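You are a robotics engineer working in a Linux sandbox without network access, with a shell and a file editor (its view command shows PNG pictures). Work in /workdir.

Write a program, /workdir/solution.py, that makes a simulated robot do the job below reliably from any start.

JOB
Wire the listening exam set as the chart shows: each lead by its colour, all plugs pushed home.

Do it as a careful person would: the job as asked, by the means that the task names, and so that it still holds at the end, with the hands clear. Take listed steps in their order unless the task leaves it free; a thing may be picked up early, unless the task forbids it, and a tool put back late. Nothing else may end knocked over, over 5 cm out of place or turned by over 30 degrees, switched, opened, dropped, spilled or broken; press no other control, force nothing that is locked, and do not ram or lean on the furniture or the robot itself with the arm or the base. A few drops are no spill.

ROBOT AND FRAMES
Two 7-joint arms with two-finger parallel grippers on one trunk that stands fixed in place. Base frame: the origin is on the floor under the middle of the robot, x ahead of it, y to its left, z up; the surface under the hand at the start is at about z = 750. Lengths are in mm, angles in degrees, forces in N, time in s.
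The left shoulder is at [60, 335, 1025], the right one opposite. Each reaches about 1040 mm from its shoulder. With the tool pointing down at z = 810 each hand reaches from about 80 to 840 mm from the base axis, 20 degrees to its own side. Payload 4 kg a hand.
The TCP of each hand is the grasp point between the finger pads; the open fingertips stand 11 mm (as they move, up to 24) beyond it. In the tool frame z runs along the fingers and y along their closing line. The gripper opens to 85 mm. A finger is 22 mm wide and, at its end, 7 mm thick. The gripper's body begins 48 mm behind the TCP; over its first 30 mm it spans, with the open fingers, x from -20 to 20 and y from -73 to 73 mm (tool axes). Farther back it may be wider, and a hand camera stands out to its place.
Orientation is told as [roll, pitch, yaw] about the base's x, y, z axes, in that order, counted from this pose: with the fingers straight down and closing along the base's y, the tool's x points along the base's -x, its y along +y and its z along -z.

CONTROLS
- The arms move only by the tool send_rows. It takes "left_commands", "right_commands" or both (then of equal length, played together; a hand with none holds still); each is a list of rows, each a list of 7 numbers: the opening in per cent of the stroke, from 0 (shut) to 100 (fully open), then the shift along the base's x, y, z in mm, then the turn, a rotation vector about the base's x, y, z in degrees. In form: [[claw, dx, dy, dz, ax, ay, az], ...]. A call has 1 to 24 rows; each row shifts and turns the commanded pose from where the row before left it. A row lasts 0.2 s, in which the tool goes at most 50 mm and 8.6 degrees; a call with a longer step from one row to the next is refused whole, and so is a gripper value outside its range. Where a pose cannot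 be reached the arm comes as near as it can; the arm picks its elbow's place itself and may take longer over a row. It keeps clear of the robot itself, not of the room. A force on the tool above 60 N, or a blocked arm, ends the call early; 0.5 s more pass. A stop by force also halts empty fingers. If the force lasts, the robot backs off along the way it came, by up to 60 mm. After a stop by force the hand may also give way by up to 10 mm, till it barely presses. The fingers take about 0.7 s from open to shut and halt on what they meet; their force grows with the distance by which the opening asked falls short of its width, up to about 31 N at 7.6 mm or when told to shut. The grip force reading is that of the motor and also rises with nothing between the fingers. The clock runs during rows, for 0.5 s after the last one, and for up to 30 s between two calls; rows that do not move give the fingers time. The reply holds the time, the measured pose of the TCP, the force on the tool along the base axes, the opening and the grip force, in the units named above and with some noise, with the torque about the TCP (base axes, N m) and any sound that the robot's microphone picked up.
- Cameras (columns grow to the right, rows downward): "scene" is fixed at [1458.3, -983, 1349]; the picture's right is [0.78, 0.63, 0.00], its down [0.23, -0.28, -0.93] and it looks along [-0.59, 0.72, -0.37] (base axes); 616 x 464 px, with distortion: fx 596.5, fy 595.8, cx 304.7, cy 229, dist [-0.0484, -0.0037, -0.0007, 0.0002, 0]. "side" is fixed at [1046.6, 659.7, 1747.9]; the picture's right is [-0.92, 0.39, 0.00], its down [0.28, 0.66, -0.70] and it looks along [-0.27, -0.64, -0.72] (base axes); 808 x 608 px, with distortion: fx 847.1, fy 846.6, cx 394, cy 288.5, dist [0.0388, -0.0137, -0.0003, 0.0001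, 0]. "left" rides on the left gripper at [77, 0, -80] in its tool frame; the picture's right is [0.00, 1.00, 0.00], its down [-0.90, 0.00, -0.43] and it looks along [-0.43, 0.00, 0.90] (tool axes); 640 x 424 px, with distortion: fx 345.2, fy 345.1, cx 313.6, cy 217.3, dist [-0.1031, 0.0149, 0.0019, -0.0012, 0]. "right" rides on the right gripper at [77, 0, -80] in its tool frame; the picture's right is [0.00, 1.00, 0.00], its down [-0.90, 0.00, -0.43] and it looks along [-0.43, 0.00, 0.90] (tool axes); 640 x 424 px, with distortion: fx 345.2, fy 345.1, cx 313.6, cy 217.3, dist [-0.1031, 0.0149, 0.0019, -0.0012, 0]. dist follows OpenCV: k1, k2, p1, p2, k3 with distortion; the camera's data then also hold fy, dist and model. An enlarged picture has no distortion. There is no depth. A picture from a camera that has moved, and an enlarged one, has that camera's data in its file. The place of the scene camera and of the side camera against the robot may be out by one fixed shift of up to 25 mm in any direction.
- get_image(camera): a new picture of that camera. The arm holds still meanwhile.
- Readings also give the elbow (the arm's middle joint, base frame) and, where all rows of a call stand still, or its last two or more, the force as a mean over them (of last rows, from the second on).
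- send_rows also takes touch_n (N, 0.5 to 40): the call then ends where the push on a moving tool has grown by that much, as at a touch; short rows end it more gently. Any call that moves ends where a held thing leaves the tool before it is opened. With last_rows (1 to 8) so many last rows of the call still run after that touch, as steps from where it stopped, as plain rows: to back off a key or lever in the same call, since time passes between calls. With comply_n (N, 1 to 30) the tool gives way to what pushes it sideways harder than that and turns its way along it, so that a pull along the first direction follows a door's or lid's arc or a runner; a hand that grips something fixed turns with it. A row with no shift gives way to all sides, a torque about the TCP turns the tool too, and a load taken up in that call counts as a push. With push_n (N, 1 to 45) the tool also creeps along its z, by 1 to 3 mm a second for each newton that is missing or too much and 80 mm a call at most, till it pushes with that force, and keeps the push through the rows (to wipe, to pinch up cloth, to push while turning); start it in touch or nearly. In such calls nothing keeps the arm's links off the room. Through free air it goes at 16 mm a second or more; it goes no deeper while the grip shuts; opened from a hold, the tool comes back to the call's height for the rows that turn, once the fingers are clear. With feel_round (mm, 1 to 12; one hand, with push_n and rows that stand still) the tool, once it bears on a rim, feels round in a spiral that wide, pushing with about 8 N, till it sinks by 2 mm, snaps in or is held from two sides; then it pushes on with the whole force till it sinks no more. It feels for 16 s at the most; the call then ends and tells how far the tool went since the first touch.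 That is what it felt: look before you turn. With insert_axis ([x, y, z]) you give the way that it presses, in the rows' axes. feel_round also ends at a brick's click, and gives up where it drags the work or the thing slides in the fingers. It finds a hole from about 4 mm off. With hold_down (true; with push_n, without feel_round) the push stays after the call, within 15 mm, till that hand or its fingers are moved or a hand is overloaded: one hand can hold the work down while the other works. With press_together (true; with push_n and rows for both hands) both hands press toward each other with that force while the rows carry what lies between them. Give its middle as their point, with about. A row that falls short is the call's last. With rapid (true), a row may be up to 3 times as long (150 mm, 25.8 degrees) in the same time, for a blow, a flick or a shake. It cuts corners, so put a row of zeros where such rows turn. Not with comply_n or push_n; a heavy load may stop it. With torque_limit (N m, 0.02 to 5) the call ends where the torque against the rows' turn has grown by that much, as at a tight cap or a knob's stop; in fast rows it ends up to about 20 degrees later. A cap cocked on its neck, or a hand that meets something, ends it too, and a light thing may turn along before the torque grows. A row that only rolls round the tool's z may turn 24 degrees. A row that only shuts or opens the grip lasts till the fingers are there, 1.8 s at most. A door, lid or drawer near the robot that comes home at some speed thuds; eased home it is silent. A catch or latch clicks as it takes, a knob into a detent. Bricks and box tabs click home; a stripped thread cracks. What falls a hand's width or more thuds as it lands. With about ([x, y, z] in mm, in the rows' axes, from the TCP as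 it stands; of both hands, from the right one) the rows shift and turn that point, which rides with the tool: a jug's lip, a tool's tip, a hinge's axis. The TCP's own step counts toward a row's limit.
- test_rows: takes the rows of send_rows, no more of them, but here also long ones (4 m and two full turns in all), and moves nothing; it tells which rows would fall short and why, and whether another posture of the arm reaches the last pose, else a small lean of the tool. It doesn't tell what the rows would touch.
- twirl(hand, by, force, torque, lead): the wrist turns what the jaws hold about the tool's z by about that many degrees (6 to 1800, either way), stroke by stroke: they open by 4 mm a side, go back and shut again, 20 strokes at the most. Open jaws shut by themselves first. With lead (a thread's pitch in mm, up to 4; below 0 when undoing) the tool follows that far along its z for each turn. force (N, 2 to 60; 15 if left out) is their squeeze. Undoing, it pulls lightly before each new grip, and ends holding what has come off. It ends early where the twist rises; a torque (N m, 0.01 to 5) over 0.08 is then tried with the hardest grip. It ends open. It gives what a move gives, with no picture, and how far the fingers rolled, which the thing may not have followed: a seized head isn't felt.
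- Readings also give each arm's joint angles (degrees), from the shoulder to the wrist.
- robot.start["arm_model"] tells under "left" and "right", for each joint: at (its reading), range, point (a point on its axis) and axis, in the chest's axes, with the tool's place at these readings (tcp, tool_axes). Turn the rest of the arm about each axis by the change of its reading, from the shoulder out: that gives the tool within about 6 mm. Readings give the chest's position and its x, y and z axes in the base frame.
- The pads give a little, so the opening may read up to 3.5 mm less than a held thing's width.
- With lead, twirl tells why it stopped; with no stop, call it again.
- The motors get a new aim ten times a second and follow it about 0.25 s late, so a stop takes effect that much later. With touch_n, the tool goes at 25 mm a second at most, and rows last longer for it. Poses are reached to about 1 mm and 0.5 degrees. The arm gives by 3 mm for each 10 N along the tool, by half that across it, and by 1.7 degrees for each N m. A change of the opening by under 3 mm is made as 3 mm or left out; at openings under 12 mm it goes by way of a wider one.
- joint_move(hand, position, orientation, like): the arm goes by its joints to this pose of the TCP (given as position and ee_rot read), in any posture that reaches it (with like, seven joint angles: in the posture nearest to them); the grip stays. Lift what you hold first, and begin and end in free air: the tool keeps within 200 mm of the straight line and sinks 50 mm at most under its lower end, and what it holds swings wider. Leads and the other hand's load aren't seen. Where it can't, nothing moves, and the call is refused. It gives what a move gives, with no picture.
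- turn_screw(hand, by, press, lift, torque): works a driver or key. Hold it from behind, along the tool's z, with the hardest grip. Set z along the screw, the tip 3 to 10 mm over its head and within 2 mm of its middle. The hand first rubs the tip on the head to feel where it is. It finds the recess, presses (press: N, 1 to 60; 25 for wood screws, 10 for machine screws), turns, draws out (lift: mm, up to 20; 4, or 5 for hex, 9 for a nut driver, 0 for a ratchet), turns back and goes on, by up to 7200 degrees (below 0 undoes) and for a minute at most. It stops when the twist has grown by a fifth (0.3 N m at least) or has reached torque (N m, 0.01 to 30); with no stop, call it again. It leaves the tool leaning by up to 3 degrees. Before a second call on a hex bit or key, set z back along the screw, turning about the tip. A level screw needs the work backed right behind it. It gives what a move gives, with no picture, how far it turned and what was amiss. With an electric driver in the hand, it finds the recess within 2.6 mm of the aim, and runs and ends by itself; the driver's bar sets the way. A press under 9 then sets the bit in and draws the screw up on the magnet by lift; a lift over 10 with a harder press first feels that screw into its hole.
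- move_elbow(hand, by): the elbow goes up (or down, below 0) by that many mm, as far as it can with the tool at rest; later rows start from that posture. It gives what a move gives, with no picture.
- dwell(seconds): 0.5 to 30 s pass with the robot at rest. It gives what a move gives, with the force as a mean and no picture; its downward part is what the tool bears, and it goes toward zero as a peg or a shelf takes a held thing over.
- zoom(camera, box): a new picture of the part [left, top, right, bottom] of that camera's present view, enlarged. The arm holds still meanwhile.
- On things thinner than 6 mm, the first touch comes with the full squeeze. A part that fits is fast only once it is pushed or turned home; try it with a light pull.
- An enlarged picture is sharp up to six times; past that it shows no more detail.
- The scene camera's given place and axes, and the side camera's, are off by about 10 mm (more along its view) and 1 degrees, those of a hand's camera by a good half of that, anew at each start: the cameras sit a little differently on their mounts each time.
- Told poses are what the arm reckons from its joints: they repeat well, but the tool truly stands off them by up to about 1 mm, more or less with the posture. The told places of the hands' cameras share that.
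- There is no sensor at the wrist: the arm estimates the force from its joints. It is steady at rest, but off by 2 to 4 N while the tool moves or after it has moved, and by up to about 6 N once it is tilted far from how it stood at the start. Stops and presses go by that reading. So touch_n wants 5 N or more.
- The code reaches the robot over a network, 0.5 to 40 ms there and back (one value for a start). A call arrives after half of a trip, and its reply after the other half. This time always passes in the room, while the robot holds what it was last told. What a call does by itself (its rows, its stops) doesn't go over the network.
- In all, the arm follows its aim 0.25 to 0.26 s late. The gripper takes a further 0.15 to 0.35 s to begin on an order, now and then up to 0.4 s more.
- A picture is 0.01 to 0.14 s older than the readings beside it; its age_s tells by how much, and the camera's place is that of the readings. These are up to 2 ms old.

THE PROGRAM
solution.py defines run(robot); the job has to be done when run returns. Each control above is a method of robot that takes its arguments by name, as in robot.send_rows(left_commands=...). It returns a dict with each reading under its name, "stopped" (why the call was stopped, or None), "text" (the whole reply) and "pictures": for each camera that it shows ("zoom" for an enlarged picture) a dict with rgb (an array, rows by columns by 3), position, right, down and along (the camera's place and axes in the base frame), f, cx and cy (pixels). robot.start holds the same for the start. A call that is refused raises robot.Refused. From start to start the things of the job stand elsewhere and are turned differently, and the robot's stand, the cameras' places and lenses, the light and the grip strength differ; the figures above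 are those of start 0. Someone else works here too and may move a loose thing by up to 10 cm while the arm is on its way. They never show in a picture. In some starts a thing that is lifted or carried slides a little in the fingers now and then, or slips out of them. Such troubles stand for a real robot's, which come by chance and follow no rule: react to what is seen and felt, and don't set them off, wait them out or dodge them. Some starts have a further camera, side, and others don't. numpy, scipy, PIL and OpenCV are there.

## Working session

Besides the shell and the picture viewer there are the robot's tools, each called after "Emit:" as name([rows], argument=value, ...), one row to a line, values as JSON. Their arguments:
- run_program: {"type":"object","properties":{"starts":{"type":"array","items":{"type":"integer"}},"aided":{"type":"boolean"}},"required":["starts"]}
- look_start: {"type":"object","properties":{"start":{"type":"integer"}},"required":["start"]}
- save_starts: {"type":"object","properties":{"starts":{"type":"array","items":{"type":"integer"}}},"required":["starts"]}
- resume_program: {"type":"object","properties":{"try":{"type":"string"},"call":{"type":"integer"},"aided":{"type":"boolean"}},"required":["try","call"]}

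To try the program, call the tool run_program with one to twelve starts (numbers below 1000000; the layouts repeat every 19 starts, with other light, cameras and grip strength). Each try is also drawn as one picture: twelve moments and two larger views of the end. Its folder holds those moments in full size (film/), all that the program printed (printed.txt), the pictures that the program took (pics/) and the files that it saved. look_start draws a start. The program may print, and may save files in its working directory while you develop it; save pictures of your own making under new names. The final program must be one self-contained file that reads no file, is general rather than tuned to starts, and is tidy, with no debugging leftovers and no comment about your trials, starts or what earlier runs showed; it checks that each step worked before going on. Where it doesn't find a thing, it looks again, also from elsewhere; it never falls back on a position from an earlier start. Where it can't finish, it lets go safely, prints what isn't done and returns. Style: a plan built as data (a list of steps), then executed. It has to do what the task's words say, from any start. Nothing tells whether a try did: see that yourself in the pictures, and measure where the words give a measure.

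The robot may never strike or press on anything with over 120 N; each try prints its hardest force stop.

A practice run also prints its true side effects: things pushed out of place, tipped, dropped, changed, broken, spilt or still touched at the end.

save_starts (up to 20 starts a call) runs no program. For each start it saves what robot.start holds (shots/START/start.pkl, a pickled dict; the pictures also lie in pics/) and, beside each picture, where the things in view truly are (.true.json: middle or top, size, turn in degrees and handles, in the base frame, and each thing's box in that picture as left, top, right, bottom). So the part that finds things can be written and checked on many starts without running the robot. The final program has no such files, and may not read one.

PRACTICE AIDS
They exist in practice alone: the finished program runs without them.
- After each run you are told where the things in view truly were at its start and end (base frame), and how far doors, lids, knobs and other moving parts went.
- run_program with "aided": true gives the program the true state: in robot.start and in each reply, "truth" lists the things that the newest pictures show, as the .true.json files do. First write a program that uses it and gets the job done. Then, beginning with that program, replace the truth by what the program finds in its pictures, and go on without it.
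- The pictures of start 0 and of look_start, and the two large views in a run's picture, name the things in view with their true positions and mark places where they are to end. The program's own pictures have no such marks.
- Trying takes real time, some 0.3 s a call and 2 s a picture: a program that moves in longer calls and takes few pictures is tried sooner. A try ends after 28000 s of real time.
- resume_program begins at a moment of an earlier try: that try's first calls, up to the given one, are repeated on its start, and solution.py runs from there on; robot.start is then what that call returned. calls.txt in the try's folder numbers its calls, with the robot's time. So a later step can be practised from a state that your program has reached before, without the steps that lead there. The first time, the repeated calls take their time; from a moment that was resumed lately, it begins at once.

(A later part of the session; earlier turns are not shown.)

```bash
cd /workdir; cat src/c_plug.py; cat src/dev.py; cat mk.sh
```

```text
# ------------------------------------------------------------------------------------ the plugs

# Log ratios of red and of blue to green on the coloured barrels.
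TINTS = {"red": (1.0, -0.04), "yellow": (0.13, -0.98), "green": (-0.55, -0.44), "blue": (-0.42, 0.51)}
PLUG_SEEN = 0.49


@dataclass
class Plug:
    """The middle of a barrel's front face, the direction of the pin, and how well the pictures agree."""
    front: np.ndarray
    axis: np.ndarray
    score: float = 0.0

    def point(self, ahead):
        return self.front + ahead * self.axis

    def shifted(self, shift):
        return replace(self, front=self.front + shift)

    @property
    def middle(self):
        return self.point(-BARREL / 2)

    @property
    def yaw(self):
        return bearing(self.axis)

    @property
    def rise(self):
        return np.degrees(np.arcsin(self.axis[2]))


def plug_shape():
    """Points of a plug's outline: place along it, radius, angle round it, and -1, 0, 1 for rear, side, front."""
    sides = [(ahead, BARREL_RADIUS) for ahead in np.linspace(-27, -2, 7)]
    sides += [(ahead, PIN_RADIUS) for ahead in np.linspace(8, 27, 5)]
    sides += [(-33, 3.6), (-36, 3.25), (-39, 2.9)]
    shape = [(ahead, radius, angle, 0) for ahead, radius in sides for angle in (0, 180)]
    shape += [(0, BARREL_RADIUS, angle, 1) for angle in (30, 45, 60, 80, 100, 120, 135, 150)]
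    shape += [(PIN - 1.7, PIN_RADIUS, angle, 1) for angle in (55, 80, 100, 125)]
    shape += [(1 - BARREL, BARREL_RADIUS, angle, -1) for angle in (30, 45, 135, 150)]
    shape += [(-BARREL, 3.95, angle, 1) for angle in (50, 75, 105, 130)]
    shape += [(-BARREL - BOOT, 2.0, angle, 1) for angle in (60, 90, 120)]
    return np.array(shape).T


PLUG_SHAPE = plug_shape()


def outlines(view, fronts, axes):
    """For many plugs at once: the points of the outline that the camera sees, and the normals there."""
    ahead, radius, angle, end = (row[:, None] for row in PLUG_SHAPE)
    axes = axes[:, None]
    centres = fronts[:, None] + ahead * axes
    sight = unit(centres - view.eye)
    slant = (sight * axes).sum(-1, keepdims=True)
    across = unit(np.cross(axes, sight))
    cos, sin = np.cos(np.radians(angle)), np.sin(np.radians(angle))
    points = centres + radius * (cos * across - end * sin * np.sign(slant) * unit(sight - slant * axes))
    return points, unit(cos * (abs(slant) + 1e-3) * across + end * sin * unit(axes - slant * sight))


def outline_scores(view, fronts, axes, span):
    """From 0 to 1: how much of each plug's outline lies on edges in the picture."""
    points, normals = outlines(view, fronts, axes)
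    span = max(span, 0.8 * view.pixel_size(fronts.mean(0)))
    inner, outer = view.sample(points - span * normals), view.sample(points + span * normals)
    contrast = np.linalg.norm(inner - outer, axis=-1) / (np.linalg.norm(inner + outer, axis=-1) + 40)
    return np.average(contrast / (contrast + 0.12) * view.shows(points), 1, 1 + 0.6 * abs(PLUG_SHAPE[3]))


def fit_plug(view, guess, along=3.0, across=2.0, up=2.0, yaw=6.0, pitch=3.0, upright=UP):
    """Fits a plug's outline to a picture; the numbers say how far off the guess may be."""
    random = np.random.default_rng(0)
    side = unit(np.cross(upright, guess.axis))
    frame = np.array([guess.axis, side, np.cross(guess.axis, side)])
    doubt = np.array([along, across, up, yaw, pitch])

    def plugs(changes):
        changes = changes * doubt
        axes = unit(guess.axis + np.tan(np.radians(np.clip(changes[:, 3:], -70, 70))) @ frame[1:])
        return guess.middle + changes[:, :3] @ frame + axes * BARREL / 2, axes

    mean, spread = np.zeros(5), np.eye(5)
    for span in np.geomspace(1.8, 0.15, 16):
        changes = random.multivariate_normal(mean, spread, 400, method="cholesky")
        scores = outline_scores(view, *plugs(changes), span)
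        best = changes[np.argsort(0.002 * (changes ** 2).sum(1) - scores)[:40]]
        mean, spread = best.mean(0), 0.25 * spread + np.cov(best.T) + 1e-6 * np.eye(5)
    fronts, axes = plugs(mean[None])
    return Plug(fronts[0], axes[0], float(outline_scores(view, fronts, axes, 0.6)[0]))


def shade(view, rgb):
    """Colours as tint and lightness, against the picture's colour cast and its brightest parts."""
    whole, logs = np.log(view.rgb[::4, ::4].reshape(-1, 3) + 4), np.log(rgb + 4)
    cast = np.median(whole - whole[:, 1:2], axis=0)
    return (logs - logs[..., 1:2] - cast)[..., ::2], logs.mean(-1) - np.percentile(whole.mean(1), 97)


def has_tint(view, rgb, colour):
    """Which of these colours from a picture could be a barrel of that colour; white and grey are alike here."""
    tint, light = shade(view, rgb)
    if colour not in TINTS:
        return (np.linalg.norm(tint, axis=-1) < 0.17) & (light > -0.9)
    model = np.array(TINTS[colour])
    strength = tint @ model / (model @ model)
    return (strength > 0.6) & (np.linalg.norm(tint - strength[..., None] * model, axis=-1) < 0.22 * strength)


def colours_along(view, plug, places, radius):
    toward = unit(view.eye - plug.front)
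    near = unit(toward - (toward @ plug.axis) * plug.axis)
    return view.sample(np.array([[plug.point(ahead) + radius * near for ahead in places]]))[0]


def barrel_colour(view, plug):
    return np.median(colours_along(view, plug, np.linspace(-26, -4, 12), BARREL_RADIUS), axis=0)


def looks_right(view, plug, colour):
    """Whether a fitted plug is clear, has that tint, and has a black boot between its barrel and its cable."""
    barrel = barrel_colour(view, plug)
    boot = colours_along(view, plug, (-35, -37, -38.5), 3).max(1).min()
    cable = colours_along(view, plug, (-42, -44, -46), 2).max()
    return plug.score > PLUG_SEEN and bool(has_tint(view, barrel, colour)) and boot < 0.55 * min(barrel.max(), cable)


def white_or_grey(view, plug):
    """The white barrels are lighter and warmer than the grey ones."""
    (red, blue), light = shade(view, barrel_colour(view, plug))
    return "white" if light - 4 * (blue - red) > -0.23 else "grey"


def spot_plugs(view, colour, height=LYING_HEIGHT):
    """The plugs of that tint that lie flat in a picture, the clearest first."""
    steps = np.arange(-300, 300, 2.0)
    grid = np.stack([*np.meshgrid(view.eye[0] + steps, view.eye[1] + steps, indexing="ij"),
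                     np.full((len(steps),) * 2, height)], -1)
    rgb = view.sample(grid)
    light = rgb.max(-1)
    core = cv2.erode((has_tint(view, rgb, colour) & view.shows(grid, 8)).astype(np.uint8), np.ones((3, 3))) > 0
    fronts, axes = [], []
    for yaw in range(0, 360, 8):
        def at(image, ahead):
            return np.roll(image, np.round(-ahead * heading(yaw)[:2] / 2).astype(int), (0, 1))
        boot = np.minimum(at(light, -19), at(light, -23)) < 0.5 * light
        fronts.append(grid[core & at(core, 8) & at(core, -8) & boot] + heading(yaw) * BARREL / 2)
        axes.append(np.tile(heading(yaw), (len(fronts[-1]), 1)))
    fronts, axes = np.concatenate(fronts), np.concatenate(axes)
    scores = np.concatenate([[]] + [outline_scores(view, fronts[i:i + 4000], axes[i:i + 4000], 2.0)
                                    for i in range(0, len(fronts), 4000)])
    found = []
    for _ in range(8):
        if not (scores > 0.3).any():
            break
        best = scores.argmax()
        plug = fit_plug(view, Plug(fronts[best], axes[best]))
        scores[(np.linalg.norm(fronts - fronts[best], axis=1) < 14) & (axes @ axes[best] > 0)] = 0
        if looks_right(view, plug, colour):
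            found.append(plug)
    return distinct(found)


def distinct(plugs, apart=12):
    """The clearest sighting of each plug."""
    kept = []
    for plug in sorted(plugs, key=lambda plug: -plug.score):
        if all(length(plug.middle - other.middle) > apart for other in kept):
            kept.append(plug)
    return kept


import pickle as _pickle, time as _time, traceback as _tb, builtins as _b
_OUT = []
def print(*a):
    _OUT.append(f"[{len(_REC.log)}] " + " ".join(str(x) for x in a))
    if not _OUT[-1].split("] ", 1)[1].startswith((" ", "==", "board", "found", "track", "shift")): _b.print(_OUT[-1][:600])
def dbg(*a):
    print(*[np.round(x, 1) if isinstance(x, (float, np.ndarray)) else x for x in a])
class _Rec:
    def __init__(s, robot):
        s._r = robot; s.start = robot.start; s.Refused = robot.Refused; s.log = [('start', {}, s._pack(robot.start))]
    def _pack(s, r):
        r = dict(r)
        if r.get('pictures'):
            r['pictures'] = {k: {**p, 'rgb': cv2.imencode('.png', np.asarray(p['rgb']))[1]} for k, p in r['pictures'].items()}
        return r
    def __getattr__(s, name):
        def call(**k):
            try: r = getattr(s._r, name)(**k)
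            except s.Refused as e:
                s.log.append((name, k, {'refused': str(e)})); raise
            s.log.append((name, k, s._pack(r))); return r
        return call
_run = run
def run(robot):
    global _REC
    _REC = rec = _Rec(robot); np.set_printoptions(precision=1, suppress=True, linewidth=200)
    try: _run(rec)
    except Exception: print(_tb.format_exc()[-600:])
    finally:
        _pickle.dump(rec.log, open('log.pkl', 'wb')); open('dbg.txt', 'w').write("\n".join(_OUT))
cd /workdir/src && cat a_base.py b_board.py c_plug.py d_job.py dev.py > ../solution.py && cd .. && python -c "import solution" && wc -l solution.py
```

```bash
cd /workdir; sed -n 1,330p src/d_job.py
```

```text
# -------------------------------------------------------------------------------------- the job

GRIP_POINT, GRIP_DEPTH = -21.0, 19.0     # on the plug from its barrel's front; beyond the TCP
STAND_OFF, SEATED = 10.0, 16.0           # the pin's tip before the socket; inside it
CLAW_WIDE, CLAW_PART, CLAW_PLUG, CLAW_BOOT = 100, 48, 25, 11
TRAVEL_HEIGHT = BOX_HEIGHT + 45
BRACE_DISTANCE, HANDS_APART = 79.0, 200.0
EASY_LEAN = 14.5                         # with more lean the fingertips get only a shallow hold on a lying plug
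HOVER_BOX, HELD_BOX = [150, 150, 490, 375], [150, 199, 490, 424]
# Views for the calibration: place along the board, out from it and above it, and turn of the hand.
SURVEY = [(230, 100, 75, 0), (130, 70, 60, -45), (200, 75, 100, -80), (250, 60, 60, 45),
          (150, 70, 100, 75), (110, 60, 110, 0)]
# Views in search of plugs: place along the board and out from it, and turn of the hand.
SEARCH = [(230, 150, -90), (110, 150, 0), (350, 120, -90), (110, 70, 0), (270, 70, 0),
          (110, 220, 0), (300, 220, -90), (450, 130, -90)]
# Where the pin is tried, aside of and above the aim, after it has met the box.
RETRIES = [(0, 0), (0, 0), (0, 2.5), (0, -2.5), (2.5, 0), (-2.5, 0)]
# The ways, aside and up, in which a plug that sticks is rocked.
ROCKING = [(0, 1), (0, -1), (1, 0), (-1, 0)]


class Job:
    """What is known of the set, and the steps that wire it."""

    def __init__(self, robot):
        self.arms = Arms(robot)
        self.board = None
        self.lying = {colour: [] for colour in CHART}
        self.held = {}
        self.bound_for = {}
        self.seated, self.home = set(), set()

    # Getting about

    def facing(self, hand, along, out, up, turn=0.0):
        return pose_over(hand, self.board.point(along, out, up), self.board.yaw + 180 + turn)

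    def raised(self, hand, pose):
        if pose.at[2] >= TRAVEL_HEIGHT - 15:
            return pose
        return pose_over(hand, np.append(pose.at[:2], TRAVEL_HEIGHT), pose.yaw)

    def rise(self, *hands):
        arms = self.arms
        low = [hand for hand in hands if arms.pose(hand).at[2] < TRAVEL_HEIGHT - 20]
        if low:
            arms.move(within=10, **{hand: arms.pose(hand).backed(25) for hand in low})
            arms.move(within=10, **{hand: self.raised(hand, arms.pose(hand)) for hand in low})

    def hop(self, claw=CLAW_PLUG, **goals):
        """Takes empty hands up, over everything on the table, and down to the goals."""
        self.rise(*goals)
        self.arms.claw.update({hand: claw for hand in goals})
        self.arms.move(within=5, **{hand: self.raised(hand, goal) for hand, goal in goals.items()})
        if any(self.raised(hand, goal) is not goal for hand, goal in goals.items()):
            self.arms.move(step=20, **goals)

    def aside(self, hand, *points):
        """A pose where this hand leaves the other one room to work at these points."""
        along = max(SIDE[hand] * self.board.along_of(point) for point in points) + 290
        return self.facing(hand, SIDE[hand] * max(along, 200), 40, 110)

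    # Finding things

    def unfold(self):
        arms = self.arms
        arms.move(within=30, **{hand: arms.pose(hand).shifted((TABLE + 360 - arms.pose(hand).at[2]) * UP)
                                for hand in HANDS})
        for hand in ("right", "left"):
            arms.unwind(hand, Pose(np.array([600, SIDE[hand] * 300, TABLE + 310]), 180))

    def find_board(self):
        views = []
        for ahead, aside, height in ((720, 200, 170), (660, 300, 200), (760, 130, 150), (600, 200, 250)):
            self.hop(CLAW_WIDE, **{hand: pose_over(hand, np.array([ahead, SIDE[hand] * aside, TABLE + height]), 180)
                                   for hand in HANDS})
            views += [self.arms.look(hand) for hand in HANDS]
            board = search_board(views)
            if board:
                self.board = board
                return views
        raise Trouble("the row of sockets was not found")

    def calibrate_cameras(self):
        views = self.find_board()
        for along, out, up, turn in SURVEY:
            self.arms.move(**{hand: self.facing(hand, SIDE[hand] * along, out, up, SIDE[hand] * turn) for hand in HANDS})
            views += [self.arms.look(hand) for hand in HANDS]
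        boards = [calibrate([view for view in views if view.hand == hand], self.board) for hand in HANDS]
        self.board = Board(np.mean([board.middle for board in boards], 0), np.mean([board.yaw for board in boards]))
        dbg("board", self.board.middle, self.board.yaw, boards[0].middle - boards[1].middle, self.arms.camera_error)

    def check_board(self, names):
        """Looks whether the board has shifted, from before these free sockets."""
        places = [SOCKETS[name] for name in names]
        middle, half = np.mean(places), max(np.ptp(places), HANDS_APART) / 2
        for play, out in ((8, 18), (15, 40), (15, 18)):
            self.hop(**{hand: self.facing(hand, middle + SIDE[hand] * half, out, 70) for hand in HANDS})
            views = [self.arms.look(hand) for hand in HANDS]
            board, seen = track_board(views, self.board, set(SOCKETS) - self.seated, play)
            dbg("track", board.middle, round(board.yaw, 2), len(seen), set(names) - seen)
            if seen >= set(names):
                self.board = board
                return
            if out > 20 and len(self.seated) < 7:
                self.find_board()
        raise Trouble("the sockets are not where they were")

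    def loose_plugs(self, view, colour, height=LYING_HEIGHT):
        """The plugs of that tint in a picture, but for those in sockets and those known to be of other leads."""
        def is_loose(plug):
            raised = view.at_height(plug.middle, SOCKET_HEIGHT)
            return (self.board.out_of(plug.middle) > 12
                    and all(length(raised - self.board.point(SOCKETS[name], 18)) > 16 for name in self.seated)
                    and all(length(plug.middle - other.middle) > 10
                            for lead in CHART if lead != colour for other in self.lying[lead]))

        return [plug for plug in spot_plugs(view, colour, height) if is_loose(plug)]

    def search_plugs(self, wanted):
        """Looks over the table till it has seen as many loose plugs of each colour as are wanted."""
        self.lying.update({colour: [] for colour in wanted})
        for along, out, turn in SEARCH:
            self.hop(CLAW_WIDE, **{hand: self.facing(hand, SIDE[hand] * along + 15, out, 105, SIDE[hand] * turn)
                                   for hand in HANDS})
            views = [self.arms.look(hand) for hand in HANDS]
            for colour in [colour for colour in wanted if len(self.lying[colour]) < wanted[colour]]:
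                found = [plug for view in views for plug in self.loose_plugs(view, colour)
                         if colour in TINTS or white_or_grey(view, plug) == colour]
                self.lying[colour] = distinct(self.lying[colour] + found, 30)[:wanted[colour]]
            if all(len(self.lying[colour]) == wanted[colour] for colour in wanted):
                break
        dbg("found", {c: [(*np.round(p.front).astype(int).tolist(), round(p.yaw), round(p.score, 2)) for p in self.lying[c]] for c in wanted})

    def find_leads(self):
        self.search_plugs({colour: 2 for colour in CHART})

    def lying_in_order(self, colour):
        return sorted(self.lying[colour], key=lambda plug: self.board.along_of(plug.front))

    def recall_lead(self, colour):
        """Looks for a lead's loose plugs, unless their places are known."""
        count = len(set(CHART[colour]) - self.seated)
        if len(self.lying[colour]) < count:
            self.search_plugs({colour: count})

    # Taking plugs

    def grasp_pose(self, hand, plug):
        """The fingers either side of a lying plug, as deep as the surface under it lets them."""
        point = plug.point(GRIP_POINT)
        outward = bearing(point - SHOULDER[hand])
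        pose = pose_over(hand, point, outward + np.clip((plug.yaw - outward) % 360, 5, 355), FINGERTIP)
        room = BARREL_RADIUS - abs(pose.axes[2, :2]) @ [11, 13]
        return pose.backed(-np.clip(room, 1.5, FINGERTIP - GRIP_DEPTH))

    def grasp_lean(self, hand, plug):
        return lean_needed(hand, plug.point(GRIP_POINT), plug.yaw)

    def holds(self, hand):
        return 12 < self.arms.width(hand) < 15.5

    def hover(self, colour, plugs):
        """Brings each hand over its plug, and returns the plugs as they are seen from there."""
        arms, plugs, unsure = self.arms, dict(plugs), list(plugs)
        for _ in range(4):
            arms.move(step=20, **{hand: self.grasp_pose(hand, plugs[hand]).backed(28) for hand in unsure})
            for hand in list(unsure):
                view, guess = arms.look(hand, HOVER_BOX), plugs[hand]
                plug = fit_plug(view, guess, along=4, across=3)
                if not looks_right(view, plug, colour):
                    near = [plug for plug in self.loose_plugs(arms.look(hand), colour, guess.middle[2])
                            if length(plug.middle - guess.middle) < 60]
                    if not near:
                        raise Trouble(f"a {colour} plug is not where it was")
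                    plug = near[0]
                elif length(plug.middle - guess.middle) < 8:
                    unsure.remove(hand)
                dbg(" hover", hand, plug.front - guess.front, plug.front[2], plug.rise, round(plug.score, 2), round(length(arms.pose(hand).lean)))
                plugs[hand] = plug
            if not unsure:
                return plugs
        raise Trouble(f"a {colour} plug does not lie still")

    def pick(self, colour, plugs):
        """Grips a lying plug with each hand named; what lies too near for a finger is first parted from it."""
        arms = self.arms
        self.lying[colour] = []
        self.hop(**{hand: self.grasp_pose(hand, plug).backed(28) for hand, plug in plugs.items()})
        for _ in range(4):
            plugs = self.hover(colour, plugs)
            goals = {hand: self.grasp_pose(hand, plug) for hand, plug in plugs.items()}
            arms.travel(goals, 7)
            arms.settle()
            blocked = [hand for hand in plugs if arms.pose(hand).at[2] - goals[hand].at[2] > 2.2]
            dbg(" down", *[(hand, arms.pose(hand).at - goals[hand].at, arms.force(hand)[2]) for hand in plugs])
            if not blocked:
                break
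            arms.grip(**{hand: CLAW_PART for hand in blocked})
            arms.move(step=10, within=5, **{hand: arms.pose(hand).backed(20) for hand in plugs})
            arms.claw.update({hand: CLAW_PLUG for hand in blocked})
        else:
            raise Trouble(f"there is no room for the fingers beside a {colour} plug")
        arms.grip(**{hand: 0 for hand in plugs})
        for hand, plug in plugs.items():
            pose = arms.pose(hand)
            self.held[hand] = Plug((plug.front - pose.at) @ pose.axes * [1, 0, 1], unit(plug.axis @ pose.axes * [1, 0, 1]))
        if not all(self.holds(hand) for hand in plugs):
            self.let_go(*plugs)
            raise Trouble(f"a {colour} plug is not well in the fingers")

    def held_plug(self, hand, pose=None):
        pose, plug = pose or self.arms.pose(hand), self.held[hand]
        return Plug(pose.at + pose.axes @ plug.front, pose.axes @ plug.axis)

    def holding_pose(self, hand, tip, yaw):
        """The pose that holds the plug level, with its tip at that point."""
        held = self.held[hand]
        pose = pose_over(hand, tip - (PIN - held.front[0]) * heading(yaw), yaw, held.front[2],
                         pitches=[-held.rise if abs(held.rise) > 2.5 else 0])
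        return pose.shifted(tip - self.held_plug(hand, pose).point(PIN))

    def see_held(self, hand, view, doubtful=False):
        """Measures how the plug sits in the fingers; a doubtful view counts only if it clearly shows a slide."""
        pose = self.arms.pose(hand)
        plug = fit_plug(view, self.held_plug(hand), 4, 0.5, 2.5, 0, 7, -pose.axes[:, 2])
        if doubtful and plug.score < fit_plug(view, self.held_plug(hand), 0.5, 0.5, 0.4, 0, 0.7, -pose.axes[:, 2]).score + 0.06:
            return
        self.held[hand] = Plug((plug.front - pose.at) @ pose.axes, plug.axis @ pose.axes, plug.score)
        dbg(" held", hand, self.held[hand].front, self.held[hand].rise, round(plug.score, 2), self.arms.width(hand))

    def let_go(self, *hands):
        self.arms.grip(**{hand: CLAW_PLUG for hand in hands})
        for hand in hands:
            self.held.pop(hand, None)

    def still_holding(self):
        """The hands that have not lost their plug."""
        lost = [hand for hand in self.held if not self.holds(hand)]
        if lost:
            print("a plug has slipped out of the fingers")
            self.let_go(*lost)
        return list(self.held)

    # Making room

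    def overlap(self, colour, points, margin):
        """How far these points lie inside the loop that a lead makes once it is plugged in."""
        places = [SOCKETS[name] for name in CHART[colour]]
        bulge = 0.47 * np.sqrt(LOOP_LENGTH ** 2 - np.ptp(places) ** 2)
        along = (self.board.along_of(points) - np.mean(places)) / (np.ptp(places) / 2 + margin)
        reach = BARREL + BOOT + margin + bulge * np.sqrt(np.clip(1 - along ** 2, 0, 1))
        return max(((reach - self.board.out_of(points)) * (abs(along) < 1)).max(), 0)

    def in_loop(self, colour, plug):
        return self.overlap(colour, np.array([plug.point(ahead) for ahead in (-40, -20, 0, 15)]), 22) > 0

    def clear_lead(self, colour, earlier, inward):
        """Shifts a lying lead lengthwise, and perhaps inward, out of the earlier leads' loops and into easy reach."""
        def cost(shift):
            right, left = (plug.shifted(shift) for plug in plugs.values())
            if any(self.in_loop(other, plug) for other in earlier for plug in (right, left)):
                return np.inf
            covered = sum(self.overlap(other, np.linspace(right.front, left.front, 30), 15) for other in earlier)
            lean = max(self.grasp_lean("right", right), self.grasp_lean("left", left))
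            return length(shift) + 8 * covered + 20 * max(lean - 11, 0)

        plugs = dict(zip(("right", "left"), self.lying_in_order(colour)))
        if self.suit_both_hands(list(plugs.values())):
            lengthwise = unit((plugs["left"].front - plugs["right"].front) * [1, 1, 0])
            shift = min((along * lengthwise - out * self.board.out
                         for along in sorted(range(-180, 181, 10), key=abs) for out in inward), key=cost)
            dbg("shift", colour, shift, cost(shift))
            if shift.any():
                self.shift_lead(colour, plugs, shift)

    def bring_into_reach(self, colour, earlier):
        self.recall_lead(colour)
        if any(self.grasp_lean(hand, plug) > EASY_LEAN for hand, plug in zip(("right", "left"), self.lying_in_order(colour))):
            self.clear_lead(colour, earlier, (0, 25, 50))

    def make_room(self, colour, later, earlier):
        self.recall_lead(later)
        if any(self.in_loop(colour, plug) for plug in self.lying[later]):
            self.clear_lead(later, earlier, (0,))

    def shift_lead(self, colour, plugs, shift):
        arms = self.arms
        self.pick(colour, plugs)
        plugs = {hand: self.held_plug(hand) for hand in plugs}
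        level = {hand: Plug(np.append(plug.middle[:2], LYING_HEIGHT) + BARREL / 2 * heading(plug.yaw), heading(plug.yaw))
                 for hand, plug in plugs.items()}
        for move in (9 * UP, 9 * UP + shift, 1.5 * UP + shift):
            arms.move(step=15, **{hand: self.holding_pose(hand, level[hand].point(PIN - 2) + move, arms.pose(hand).yaw)
                                  for hand in self.still_holding()})
        if len(self.still_holding()) == 2:
            self.lying[colour] = [plug.shifted(shift) for plug in level.values()]
        self.let_go(*plugs)

    # Plugging in

    def suit_both_hands(self, plugs):
        return (len(plugs) == 2 and self.board.along_of(plugs[1].middle) - self.board.along_of(plugs[0].middle) > 260
                and max(self.grasp_lean(hand, plug) for hand, plug in zip(("right", "left"), plugs)) < 26)

    def share_out(self, plugs, names):
        """Which hand takes which plug to which socket."""
        if self.suit_both_hands(plugs):
            return dict(zip(("right", "left"), zip(plugs, names)))

        def effort(choice):
            hand, plug, name = choice
            at_socket = lean_needed(hand, self.board.point(SOCKETS[name], 80), self.board.yaw + 180)
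            return max(self.grasp_lean(hand, plug) - 10, 0) * 3 + min(at_socket, 40) + 0.001 * length(plug.front - SHOULDER[hand])

        hand, plug, name = min(((hand, plug, name) for hand in HANDS for plug, name in zip(plugs, names)), key=effort)
        return {hand: (plug, name)}

    def aim_pose(self, hand, tip):
        return self.holding_pose(hand, tip, self.board.yaw + 180)

    def waiting_pose(self, hand, along):
        return self.aim_pose(hand, self.board.point(along, 26, 34))

    def carry(self):
        """Turns the held plugs toward the boxes high enough for the cable to clear the other leads."""
        arms, board = self.arms, self.board
        places = {hand: SOCKETS[self.bound_for[hand]] for hand in self.held}
        if len(places) == 2:
```

```bash
cd /workdir; sed -n 330,580p src/d_job.py; cat rp.py q1.py q2.py sp.py; ls runs | tail -20; nproc
```

```text
        if len(places) == 2:
            places["left"] = max(places["left"], places["right"] + HANDS_APART)
        middle = np.mean([arms.pose(hand).at for hand in self.held], 0)
        arms.move(step=10, **{hand: arms.pose(hand).backed(15) for hand in self.held})
        lifted = {hand: np.append((0.95 * arms.pose(hand).at + 0.05 * middle)[:2], TABLE + 150) for hand in self.held}
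        for pose_of in (lambda hand: pose_over(hand, lifted[hand], arms.pose(hand).yaw),
                        lambda hand: self.facing(hand, places[hand], 105, 115),
                        lambda hand: self.waiting_pose(hand, places[hand])):
            if self.still_holding():
                arms.move(step=20, within=5, **{hand: pose_of(hand) for hand in self.held})

    def seat(self, hand, name):
        """Sets the held plug about half way into its socket and lets go of it."""
        arms, board = self.arms, self.board
        for aside, above in RETRIES:
            arms.move(step=20, **{hand: self.waiting_pose(hand, SOCKETS[name])})
            view = arms.look(hand, HELD_BOX)
            if hand not in self.still_holding():
                return
            self.see_held(hand, view)
            arms.move(step=12, **{hand: self.aim_pose(hand, board.point(SOCKETS[name], STAND_OFF))})
            view = arms.look(hand, HELD_BOX)
            if hand not in self.still_holding():
                return
            self.see_held(hand, view, doubtful=True)
            sighted = sight_socket(view, board, name, 6)
            socket = board.socket(name) if sighted is None else view.at_height(sighted, board.middle[2])
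            dbg(" socket", name, sighted is not None, socket - board.socket(name))
            if self.slide_in(hand, socket + aside * board.side + above * UP):
                self.let_go(hand)
                self.seated.add(name)
                self.see_plugged(hand, name, PIN - SEATED)
                return
        raise Trouble(f"the plug would not enter {name}")

    def slide_in(self, hand, socket):
        """Feeds the pin into the socket in short steps, and backs out if it meets the box instead."""
        arms, out = self.arms, self.board.out
        arms.move(step=5, within=1.0, **{hand: self.aim_pose(hand, socket + 5 * out)})
        idle = None
        trace = []  # dev
        for _ in range(22):
            error = socket - self.held_plug(hand).point(PIN)
            depth = error @ out
            arms.nudge(hand, 0.6 * (error - depth * out) * (depth < 0) - 2.2 * out)
            idle = arms.force(hand) @ out if idle is None else idle
            push, depth = arms.force(hand) @ out - idle, (socket - self.held_plug(hand).point(PIN)) @ out
            trace.append(f"{depth:.0f}:{push:.0f}")  # dev
            if depth >= SEATED or push > (9 if depth < 4 else 18 if depth < 12 else 12) or not self.holds(hand):
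                break
        dbg(" slide", *trace)
        if depth >= 12:
            return True
        arms.nudge(hand, (max(depth, 0) + 14) * out, rows=3)
        return False

    def plug_in(self, colour):
        """Sets whatever is still loose of this lead into its sockets."""
        for _ in range(2):
            names = sorted(set(CHART[colour]) - self.seated, key=SOCKETS.get)
            if not names:
                return
            self.check_board(names)
            self.recall_lead(colour)
            if not self.lying[colour]:
                raise Trouble(f"no loose {colour} plug was found")
            shares = self.share_out(self.lying_in_order(colour), names)
            for hand, (plug, name) in shares.items():
                self.bound_for[hand] = name
                if OTHER[hand] not in shares:
                    self.hop(**{OTHER[hand]: self.aside(OTHER[hand], plug.front, self.board.socket(name))})
            self.pick(colour, {hand: plug for hand, (plug, name) in shares.items()})
            self.carry()
            for hand in self.still_holding():
                if len(shares) == 2 and OTHER[hand] not in self.held:
                    along = SIDE[hand] * max(SIDE[hand] * SOCKETS[shares[hand][1]] - HANDS_APART, -400)
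                    self.hop(**{OTHER[hand]: self.facing(OTHER[hand], along, 40, 75)})
                self.seat(hand, shares[hand][1])
        if not self.seated >= set(CHART[colour]):
            raise Trouble("a plug is still loose")

    # Pushing home

    def see_plugged(self, hand, name, gap):
        """The plug that sits in this socket, as the hand's camera shows it."""
        view = self.arms.look(hand, HOVER_BOX if self.arms.pose(hand).at[2] > SOCKET_HEIGHT + 30 else HELD_BOX)
        plug = fit_plug(view, Plug(self.board.point(SOCKETS[name], gap), -self.board.out), 4, 2, 1.5, 3, 3)
        dbg(" plugged", name, plug.front - self.board.socket(name), wrap(plug.yaw - 180), plug.rise, round(plug.score, 2))
        if plug.score < 0.4 and name not in self.home:
            self.seated.discard(name)
            raise Trouble(f"the plug did not stay in {name}")
        return plug

    def brace_pose(self, hand, along):
        """The fingertips on the nearest box top beside that place, with the hand leaning away from it."""
        places = [np.clip(along + SIDE[hand] * BRACE_DISTANCE, *top) for top in BOX_TOPS]
        for place in places[::SIDE[hand]]:
            if (place - along) * SIDE[hand] >= BRACE_DISTANCE:
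                with suppress(Trouble):
                    return pose_over(hand, self.board.point(place, -16, BOX_HEIGHT - SOCKET_HEIGHT), self.board.yaw + 180,
                                     FINGERTIP, SIDE[hand] * np.arange(15, 33.0), [0])
        raise Trouble(f"the {hand} hand cannot hold the board down")

    def press(self, hand):
        """Pushes straight toward the boxes till the plug snaps home, rocking it where it sticks."""
        arms, board = self.arms, self.board
        start, idle, snaps, stuck = arms.pose(hand), arms.force(hand), arms.snaps, 0
        trace = []  # dev
        for _ in range(50):
            pose, force = arms.pose(hand), arms.force(hand) - idle
            gone, push, limit = pose.at - start.at, force @ board.out, min(18 + 0.7 * stuck, 28)
            trace.append(f"{-gone @ board.out:.0f}:{push:.0f}")  # dev
            if arms.snaps > snaps or -gone @ board.out > 30:
                break
            steer = 0.25 * force - 0.7 * (gone - np.clip(gone, -0.4, 0.4))
            if push > limit - 2:
                aside, up = ROCKING[stuck % len(ROCKING)]
                steer, stuck = steer + 1.5 * (aside * board.side + up * UP), stuck + 1
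            shift = steer - (steer @ board.out + np.clip((limit - push) / 1.5, -1, 2)) * board.out
            arms.send({hand: [[*shift, *0.7 * (start.lean - pose.lean)]]})
        dbg(" push", arms.snaps - snaps, arms.width(hand), arms.force(OTHER[hand]), *trace)
        arms.nudge(hand, (max(push, 0) / 1.5 + 3) * board.out, rows=3)
        return arms.snaps > snaps

    def push_home(self, name):
        """Pushes a seated plug home by the shoulder of its barrel while the other hand holds the board down."""
        if name in self.home or name not in self.seated:
            return
        arms, board, along = self.arms, self.board, SOCKETS[name]
        hand = "left" if along > SOCKETS["AMPLIFIER 5"] else "right"
        helper = OTHER[hand]
        brace = self.brace_pose(helper, along)
        standby = brace.shifted(SIDE[helper] * 80 * board.side + 35 * UP)
        self.hop(**{helper: standby, hand: pose_over(hand, board.point(along, 45, 25), board.yaw + 180, GRIP_DEPTH, pitches=[0])})
        plug = self.see_plugged(hand, name, PIN - SEATED)
        arms.claw[helper] = 0
        for behind in (15, 20):
            point = np.append(plug.point(-BARREL - behind)[:2], board.middle[2])
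            arms.move(step=10, **{hand: pose_over(hand, point, board.yaw + 180, 12, pitches=[0])})
            arms.grip(**{hand: CLAW_BOOT})
            if arms.width(hand) < 11.5:
                break
            arms.grip(**{hand: CLAW_PLUG})
        else:
            raise Trouble(f"the fingers did not get behind the plug in {name}")
        arms.move(step=25, **{helper: brace.shifted(14 * UP)})
        arms.nudge(helper, -12 * UP, rows=2)
        arms.nudge(helper, np.zeros(3), rows=4, push_n=40, hold_down=True,
                   insert_axis=(0.3 * board.out + 0.2 * SIDE[helper] * board.side - UP).tolist())
        if self.press(hand):
            self.home.add(name)
        arms.nudge(helper, 25 * UP, rows=2)
        arms.claw[hand] = CLAW_PLUG
        arms.move(within=8, **{helper: standby, hand: arms.pose(hand)})
        plug = self.see_plugged(hand, name, 0)
        if name not in self.home:
            raise Trouble(f"the plug in {name} did not snap home")
        if plug.score > PLUG_SEEN and board.out_of(plug.front) < -3:
            self.board = board.shoved(along, board.out_of(plug.front))

    # Coming clear

    def put_down(self, hand):
        """Lays the held plug on a clear spot, as near to its socket as this hand reaches with ease."""
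        arms, board, other = self.arms, self.board, OTHER[hand]
        here, socket = self.held_plug(hand), board.socket(self.bound_for.get(hand, "AMPLIFIER 3"))

        def cost(plug):
            crowded = (sum(self.in_loop(colour, plug) for colour in CHART if self.seated >= set(CHART[colour]))
                       + sum(length(plug.middle - lying.middle) < 60 for plugs in self.lying.values() for lying in plugs)
                       + 5 * (other in self.held and SIDE[hand] * board.along_of(plug.middle) < SIDE[hand] * board.along_of(arms.pose(other).at) + HANDS_APART))
            return length(plug.middle - socket) + 150 * crowded + 40 * max(self.grasp_lean(hand, plug) - 10, 0)

        if here.middle[2] > LYING_HEIGHT + 15:
            place = min((Plug(board.point(along, out, LYING_HEIGHT - SOCKET_HEIGHT), -board.out)
                         for along in range(-360, 361, 30) for out in (95, 125, 155)), key=cost)
            if other not in self.held:
                self.hop(**{other: self.aside(other, here.middle, place.middle)})
            over = pose_over(hand, place.point(GRIP_POINT) + (4 + 0.7 * abs(self.held[hand].rise)) * UP, board.yaw + 180, GRIP_DEPTH)
            self.rise(hand)
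            arms.move(step=20, within=5, **{hand: self.raised(hand, over)})
            arms.move(step=10, within=8, **{hand: over})
        self.let_go(hand)

    def come_clear(self):
        """Frees both hands and lifts them off the work."""
        for hand in self.still_holding():
            try:
                self.put_down(hand)
            except Trouble:
                self.let_go(hand)
        self.rise(*HANDS)

    def withdraw(self):
        self.hop(**{hand: self.facing(hand, SIDE[hand] * 250, 60, 150) for hand in HANDS})


@dataclass
class Step:
    title: str
    action: object
    arguments: tuple = ()
    tries: int = 2


def wiring_plan(job):
    """The leads nearest to the board come first, so that none has to be drawn from under another."""
    order = sorted(CHART, key=lambda colour: np.mean([job.board.out_of(plug.front) for plug in job.lying[colour]] or [np.inf]))
    plan = []
    for index, colour in enumerate(order):
        plan += [Step(f"bring the {colour} lead into reach", job.bring_into_reach, (colour, order[:index]))]
        plan += [Step(f"move the {later} lead out of the way", job.make_room, (colour, later, order[:order.index(later)]))
                 for later in order[index + 1:]]
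        plan += [Step(f"plug in the {colour} lead", job.plug_in, (colour,), 4)]
        plan += [Step(f"push home at {name}", job.push_home, (name,), 3) for name in CHART[colour]]
    return plan


def execute(job, plan):
    """Carries out the steps, coming clear and trying again where one fails; tells whether all worked."""
    def attempt(title, action, *arguments):
        try:
            action(*arguments)
            return True
        except (Trouble, job.arms.robot.Refused) as trouble:
            print(f"{title}: {trouble}")
            return False

    worked = True
    for step in plan:
        for _ in range(step.tries):
            if not step.title.startswith(("move", "bring")): dbg("==", step.title, job.arms.readings["clock"])  # dev
            if attempt(step.title, step.action, *step.arguments):
                break
            attempt("come clear", job.come_clear)
        else:
            worked = False
    return worked


def run(robot):
    job = Job(robot)
    if execute(job, [Step("unfold the arms", job.unfold), Step("find the board", job.calibrate_cameras)]):
        execute(job, [Step("find the leads", job.find_leads)])
        execute(job, wiring_plan(job))
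        execute(job, [Step("withdraw", job.withdraw)])
    print("not done:", set(SOCKETS) - job.home)
import pickle,cv2,numpy as np,glob,os,types
from mont import mont
np.set_printoptions(precision=2,suppress=True,linewidth=200)
def core(*parts):
    m=types.ModuleType('core'); import sys; sys.modules['core']=m
    exec(compile(''.join(open('src/'+p+'.py').read() for p in parts),'core','exec'),m.__dict__); return m
def load(d):
    L=pickle.load(open(f'runs/{d}/log.pkl','rb'))
    for n,k,r in L:
        for p in (r.get('pictures') or {}).values(): p['rgb']=cv2.imdecode(p['rgb'],1)
    return L
def pics(L): return [(i,k['camera'],list(r['pictures'].values())[0]) for i,(n,k,r) in enumerate(L) if n in('get_image','zoom')]
def truth_plugs(T):
    out=[]; red=sorted([t['centre'] for t in T if t['name']=='red plug'],key=lambda c:c[1]); d=np.array(red[1])-red[0]; d[2]=0; d/=np.linalg.norm(d)
    for t in T:
        if t['name'].endswith('lead'):
            c=np.array(t['centre'],float); c[2]=761; col=t['name'].split()[0]
            ps=sorted([np.array(u['centre'],float) for u in T if u['name']==col+' plug'],key=lambda c:c[1])
            if len(ps)<2: ps=[c-210*d,c+210*d]
            out+=[(col,ps[0]-5*d,-d),(col,ps[1]+5*d,d)]
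    return out
from scipy.spatial.transform import Rotation as _R
def tool(r,h):
    return np.array(r[h+'_position'],float), _R.from_euler('xyz',r[h+'_ee_rot'],degrees=True).as_matrix()*[-1,1,-1]
def fixed_pics(L):
    out=[]; last=None
    for i,(n,k,r) in enumerate(L):
        if 'left_position' in r: last=r
        if n in('get_image','zoom'):
            h=k['camera']; p=dict(list(r['pictures'].values())[0]); at,ax=tool(last,h)
            p['told']=np.array(p['position']); p['position']=at+ax@[77,0,-80]; out.append((i,h,p,last,k.get('box')))
    return out
from rp import *
import sys
L=load(sys.argv[1])
for i in eval(sys.argv[2]):
    n,k,r=L[i]
    if 'left_position' not in r: print(i,n,r.get('refused','')); continue
    s=f'{i} {n[:6]} '
    for h in sys.argv[3].split(','):
        c=k.get(h+'_commands')
        if c: s+=f'cmd{len(c)} {np.sum(c,0)[1:].round(1)} c{c[-1][0]:.0f} '
        s+=f"| {h[0]} {np.array(r[h+'_position'])} {np.array(r[h+'_ee_rot']).round(0)} F{np.array(r[h+'_force']).round(0)} w{r[h+'_gripper_width']} "
        if len(sys.argv)>4: s+=str(np.round(r[h+'_joint angles']))
    print(s,(r['stopped'] or '')[:70])
from rp import *
import sys
L=pickle.load(open(f'runs/{sys.argv[1]}/log.pkl','rb'))
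last={}
for i,(n,k,r) in enumerate(L):
    for t in r.get('truth') or []:
        if t['name'] in sys.argv[2].split(','):
            c=np.array(t['centre'])
            old=last.setdefault(t['name'],[])
            if not any(np.linalg.norm(c-o)<4 for o in old): print(i,n,t['name'],c,t.get('turn'),np.round(r.get('left_position',0)),np.round(r.get('right_position',0))); old.append(c)
import sys
from rp import *
ims=[];lab=[]
for a in sys.argv[3:]:
    d,ii=a.split(':'); L=load(d)
    for i in map(int,ii.split(',')):
        while L[i][0] not in('get_image','zoom'): i-=1
        ims.append(list(L[i][2]['pictures'].values())[0]['rgb'][...,::-1]); lab.append(f'{d[9:]} {i} {L[i][1]["camera"]}')
mont(ims,int(sys.argv[1]),'view/a.jpg',float(sys.argv[2]),lab)
008_start20
008_start21
008_start22
008_start23
008_start24
008_start27
008_start30
008_start31
009_start21
009_start23
009_start24
010_start23
011_start23
012_start23
013_start23
014_start23
015_start39
015_start42
015_start43
015_start44
2
```

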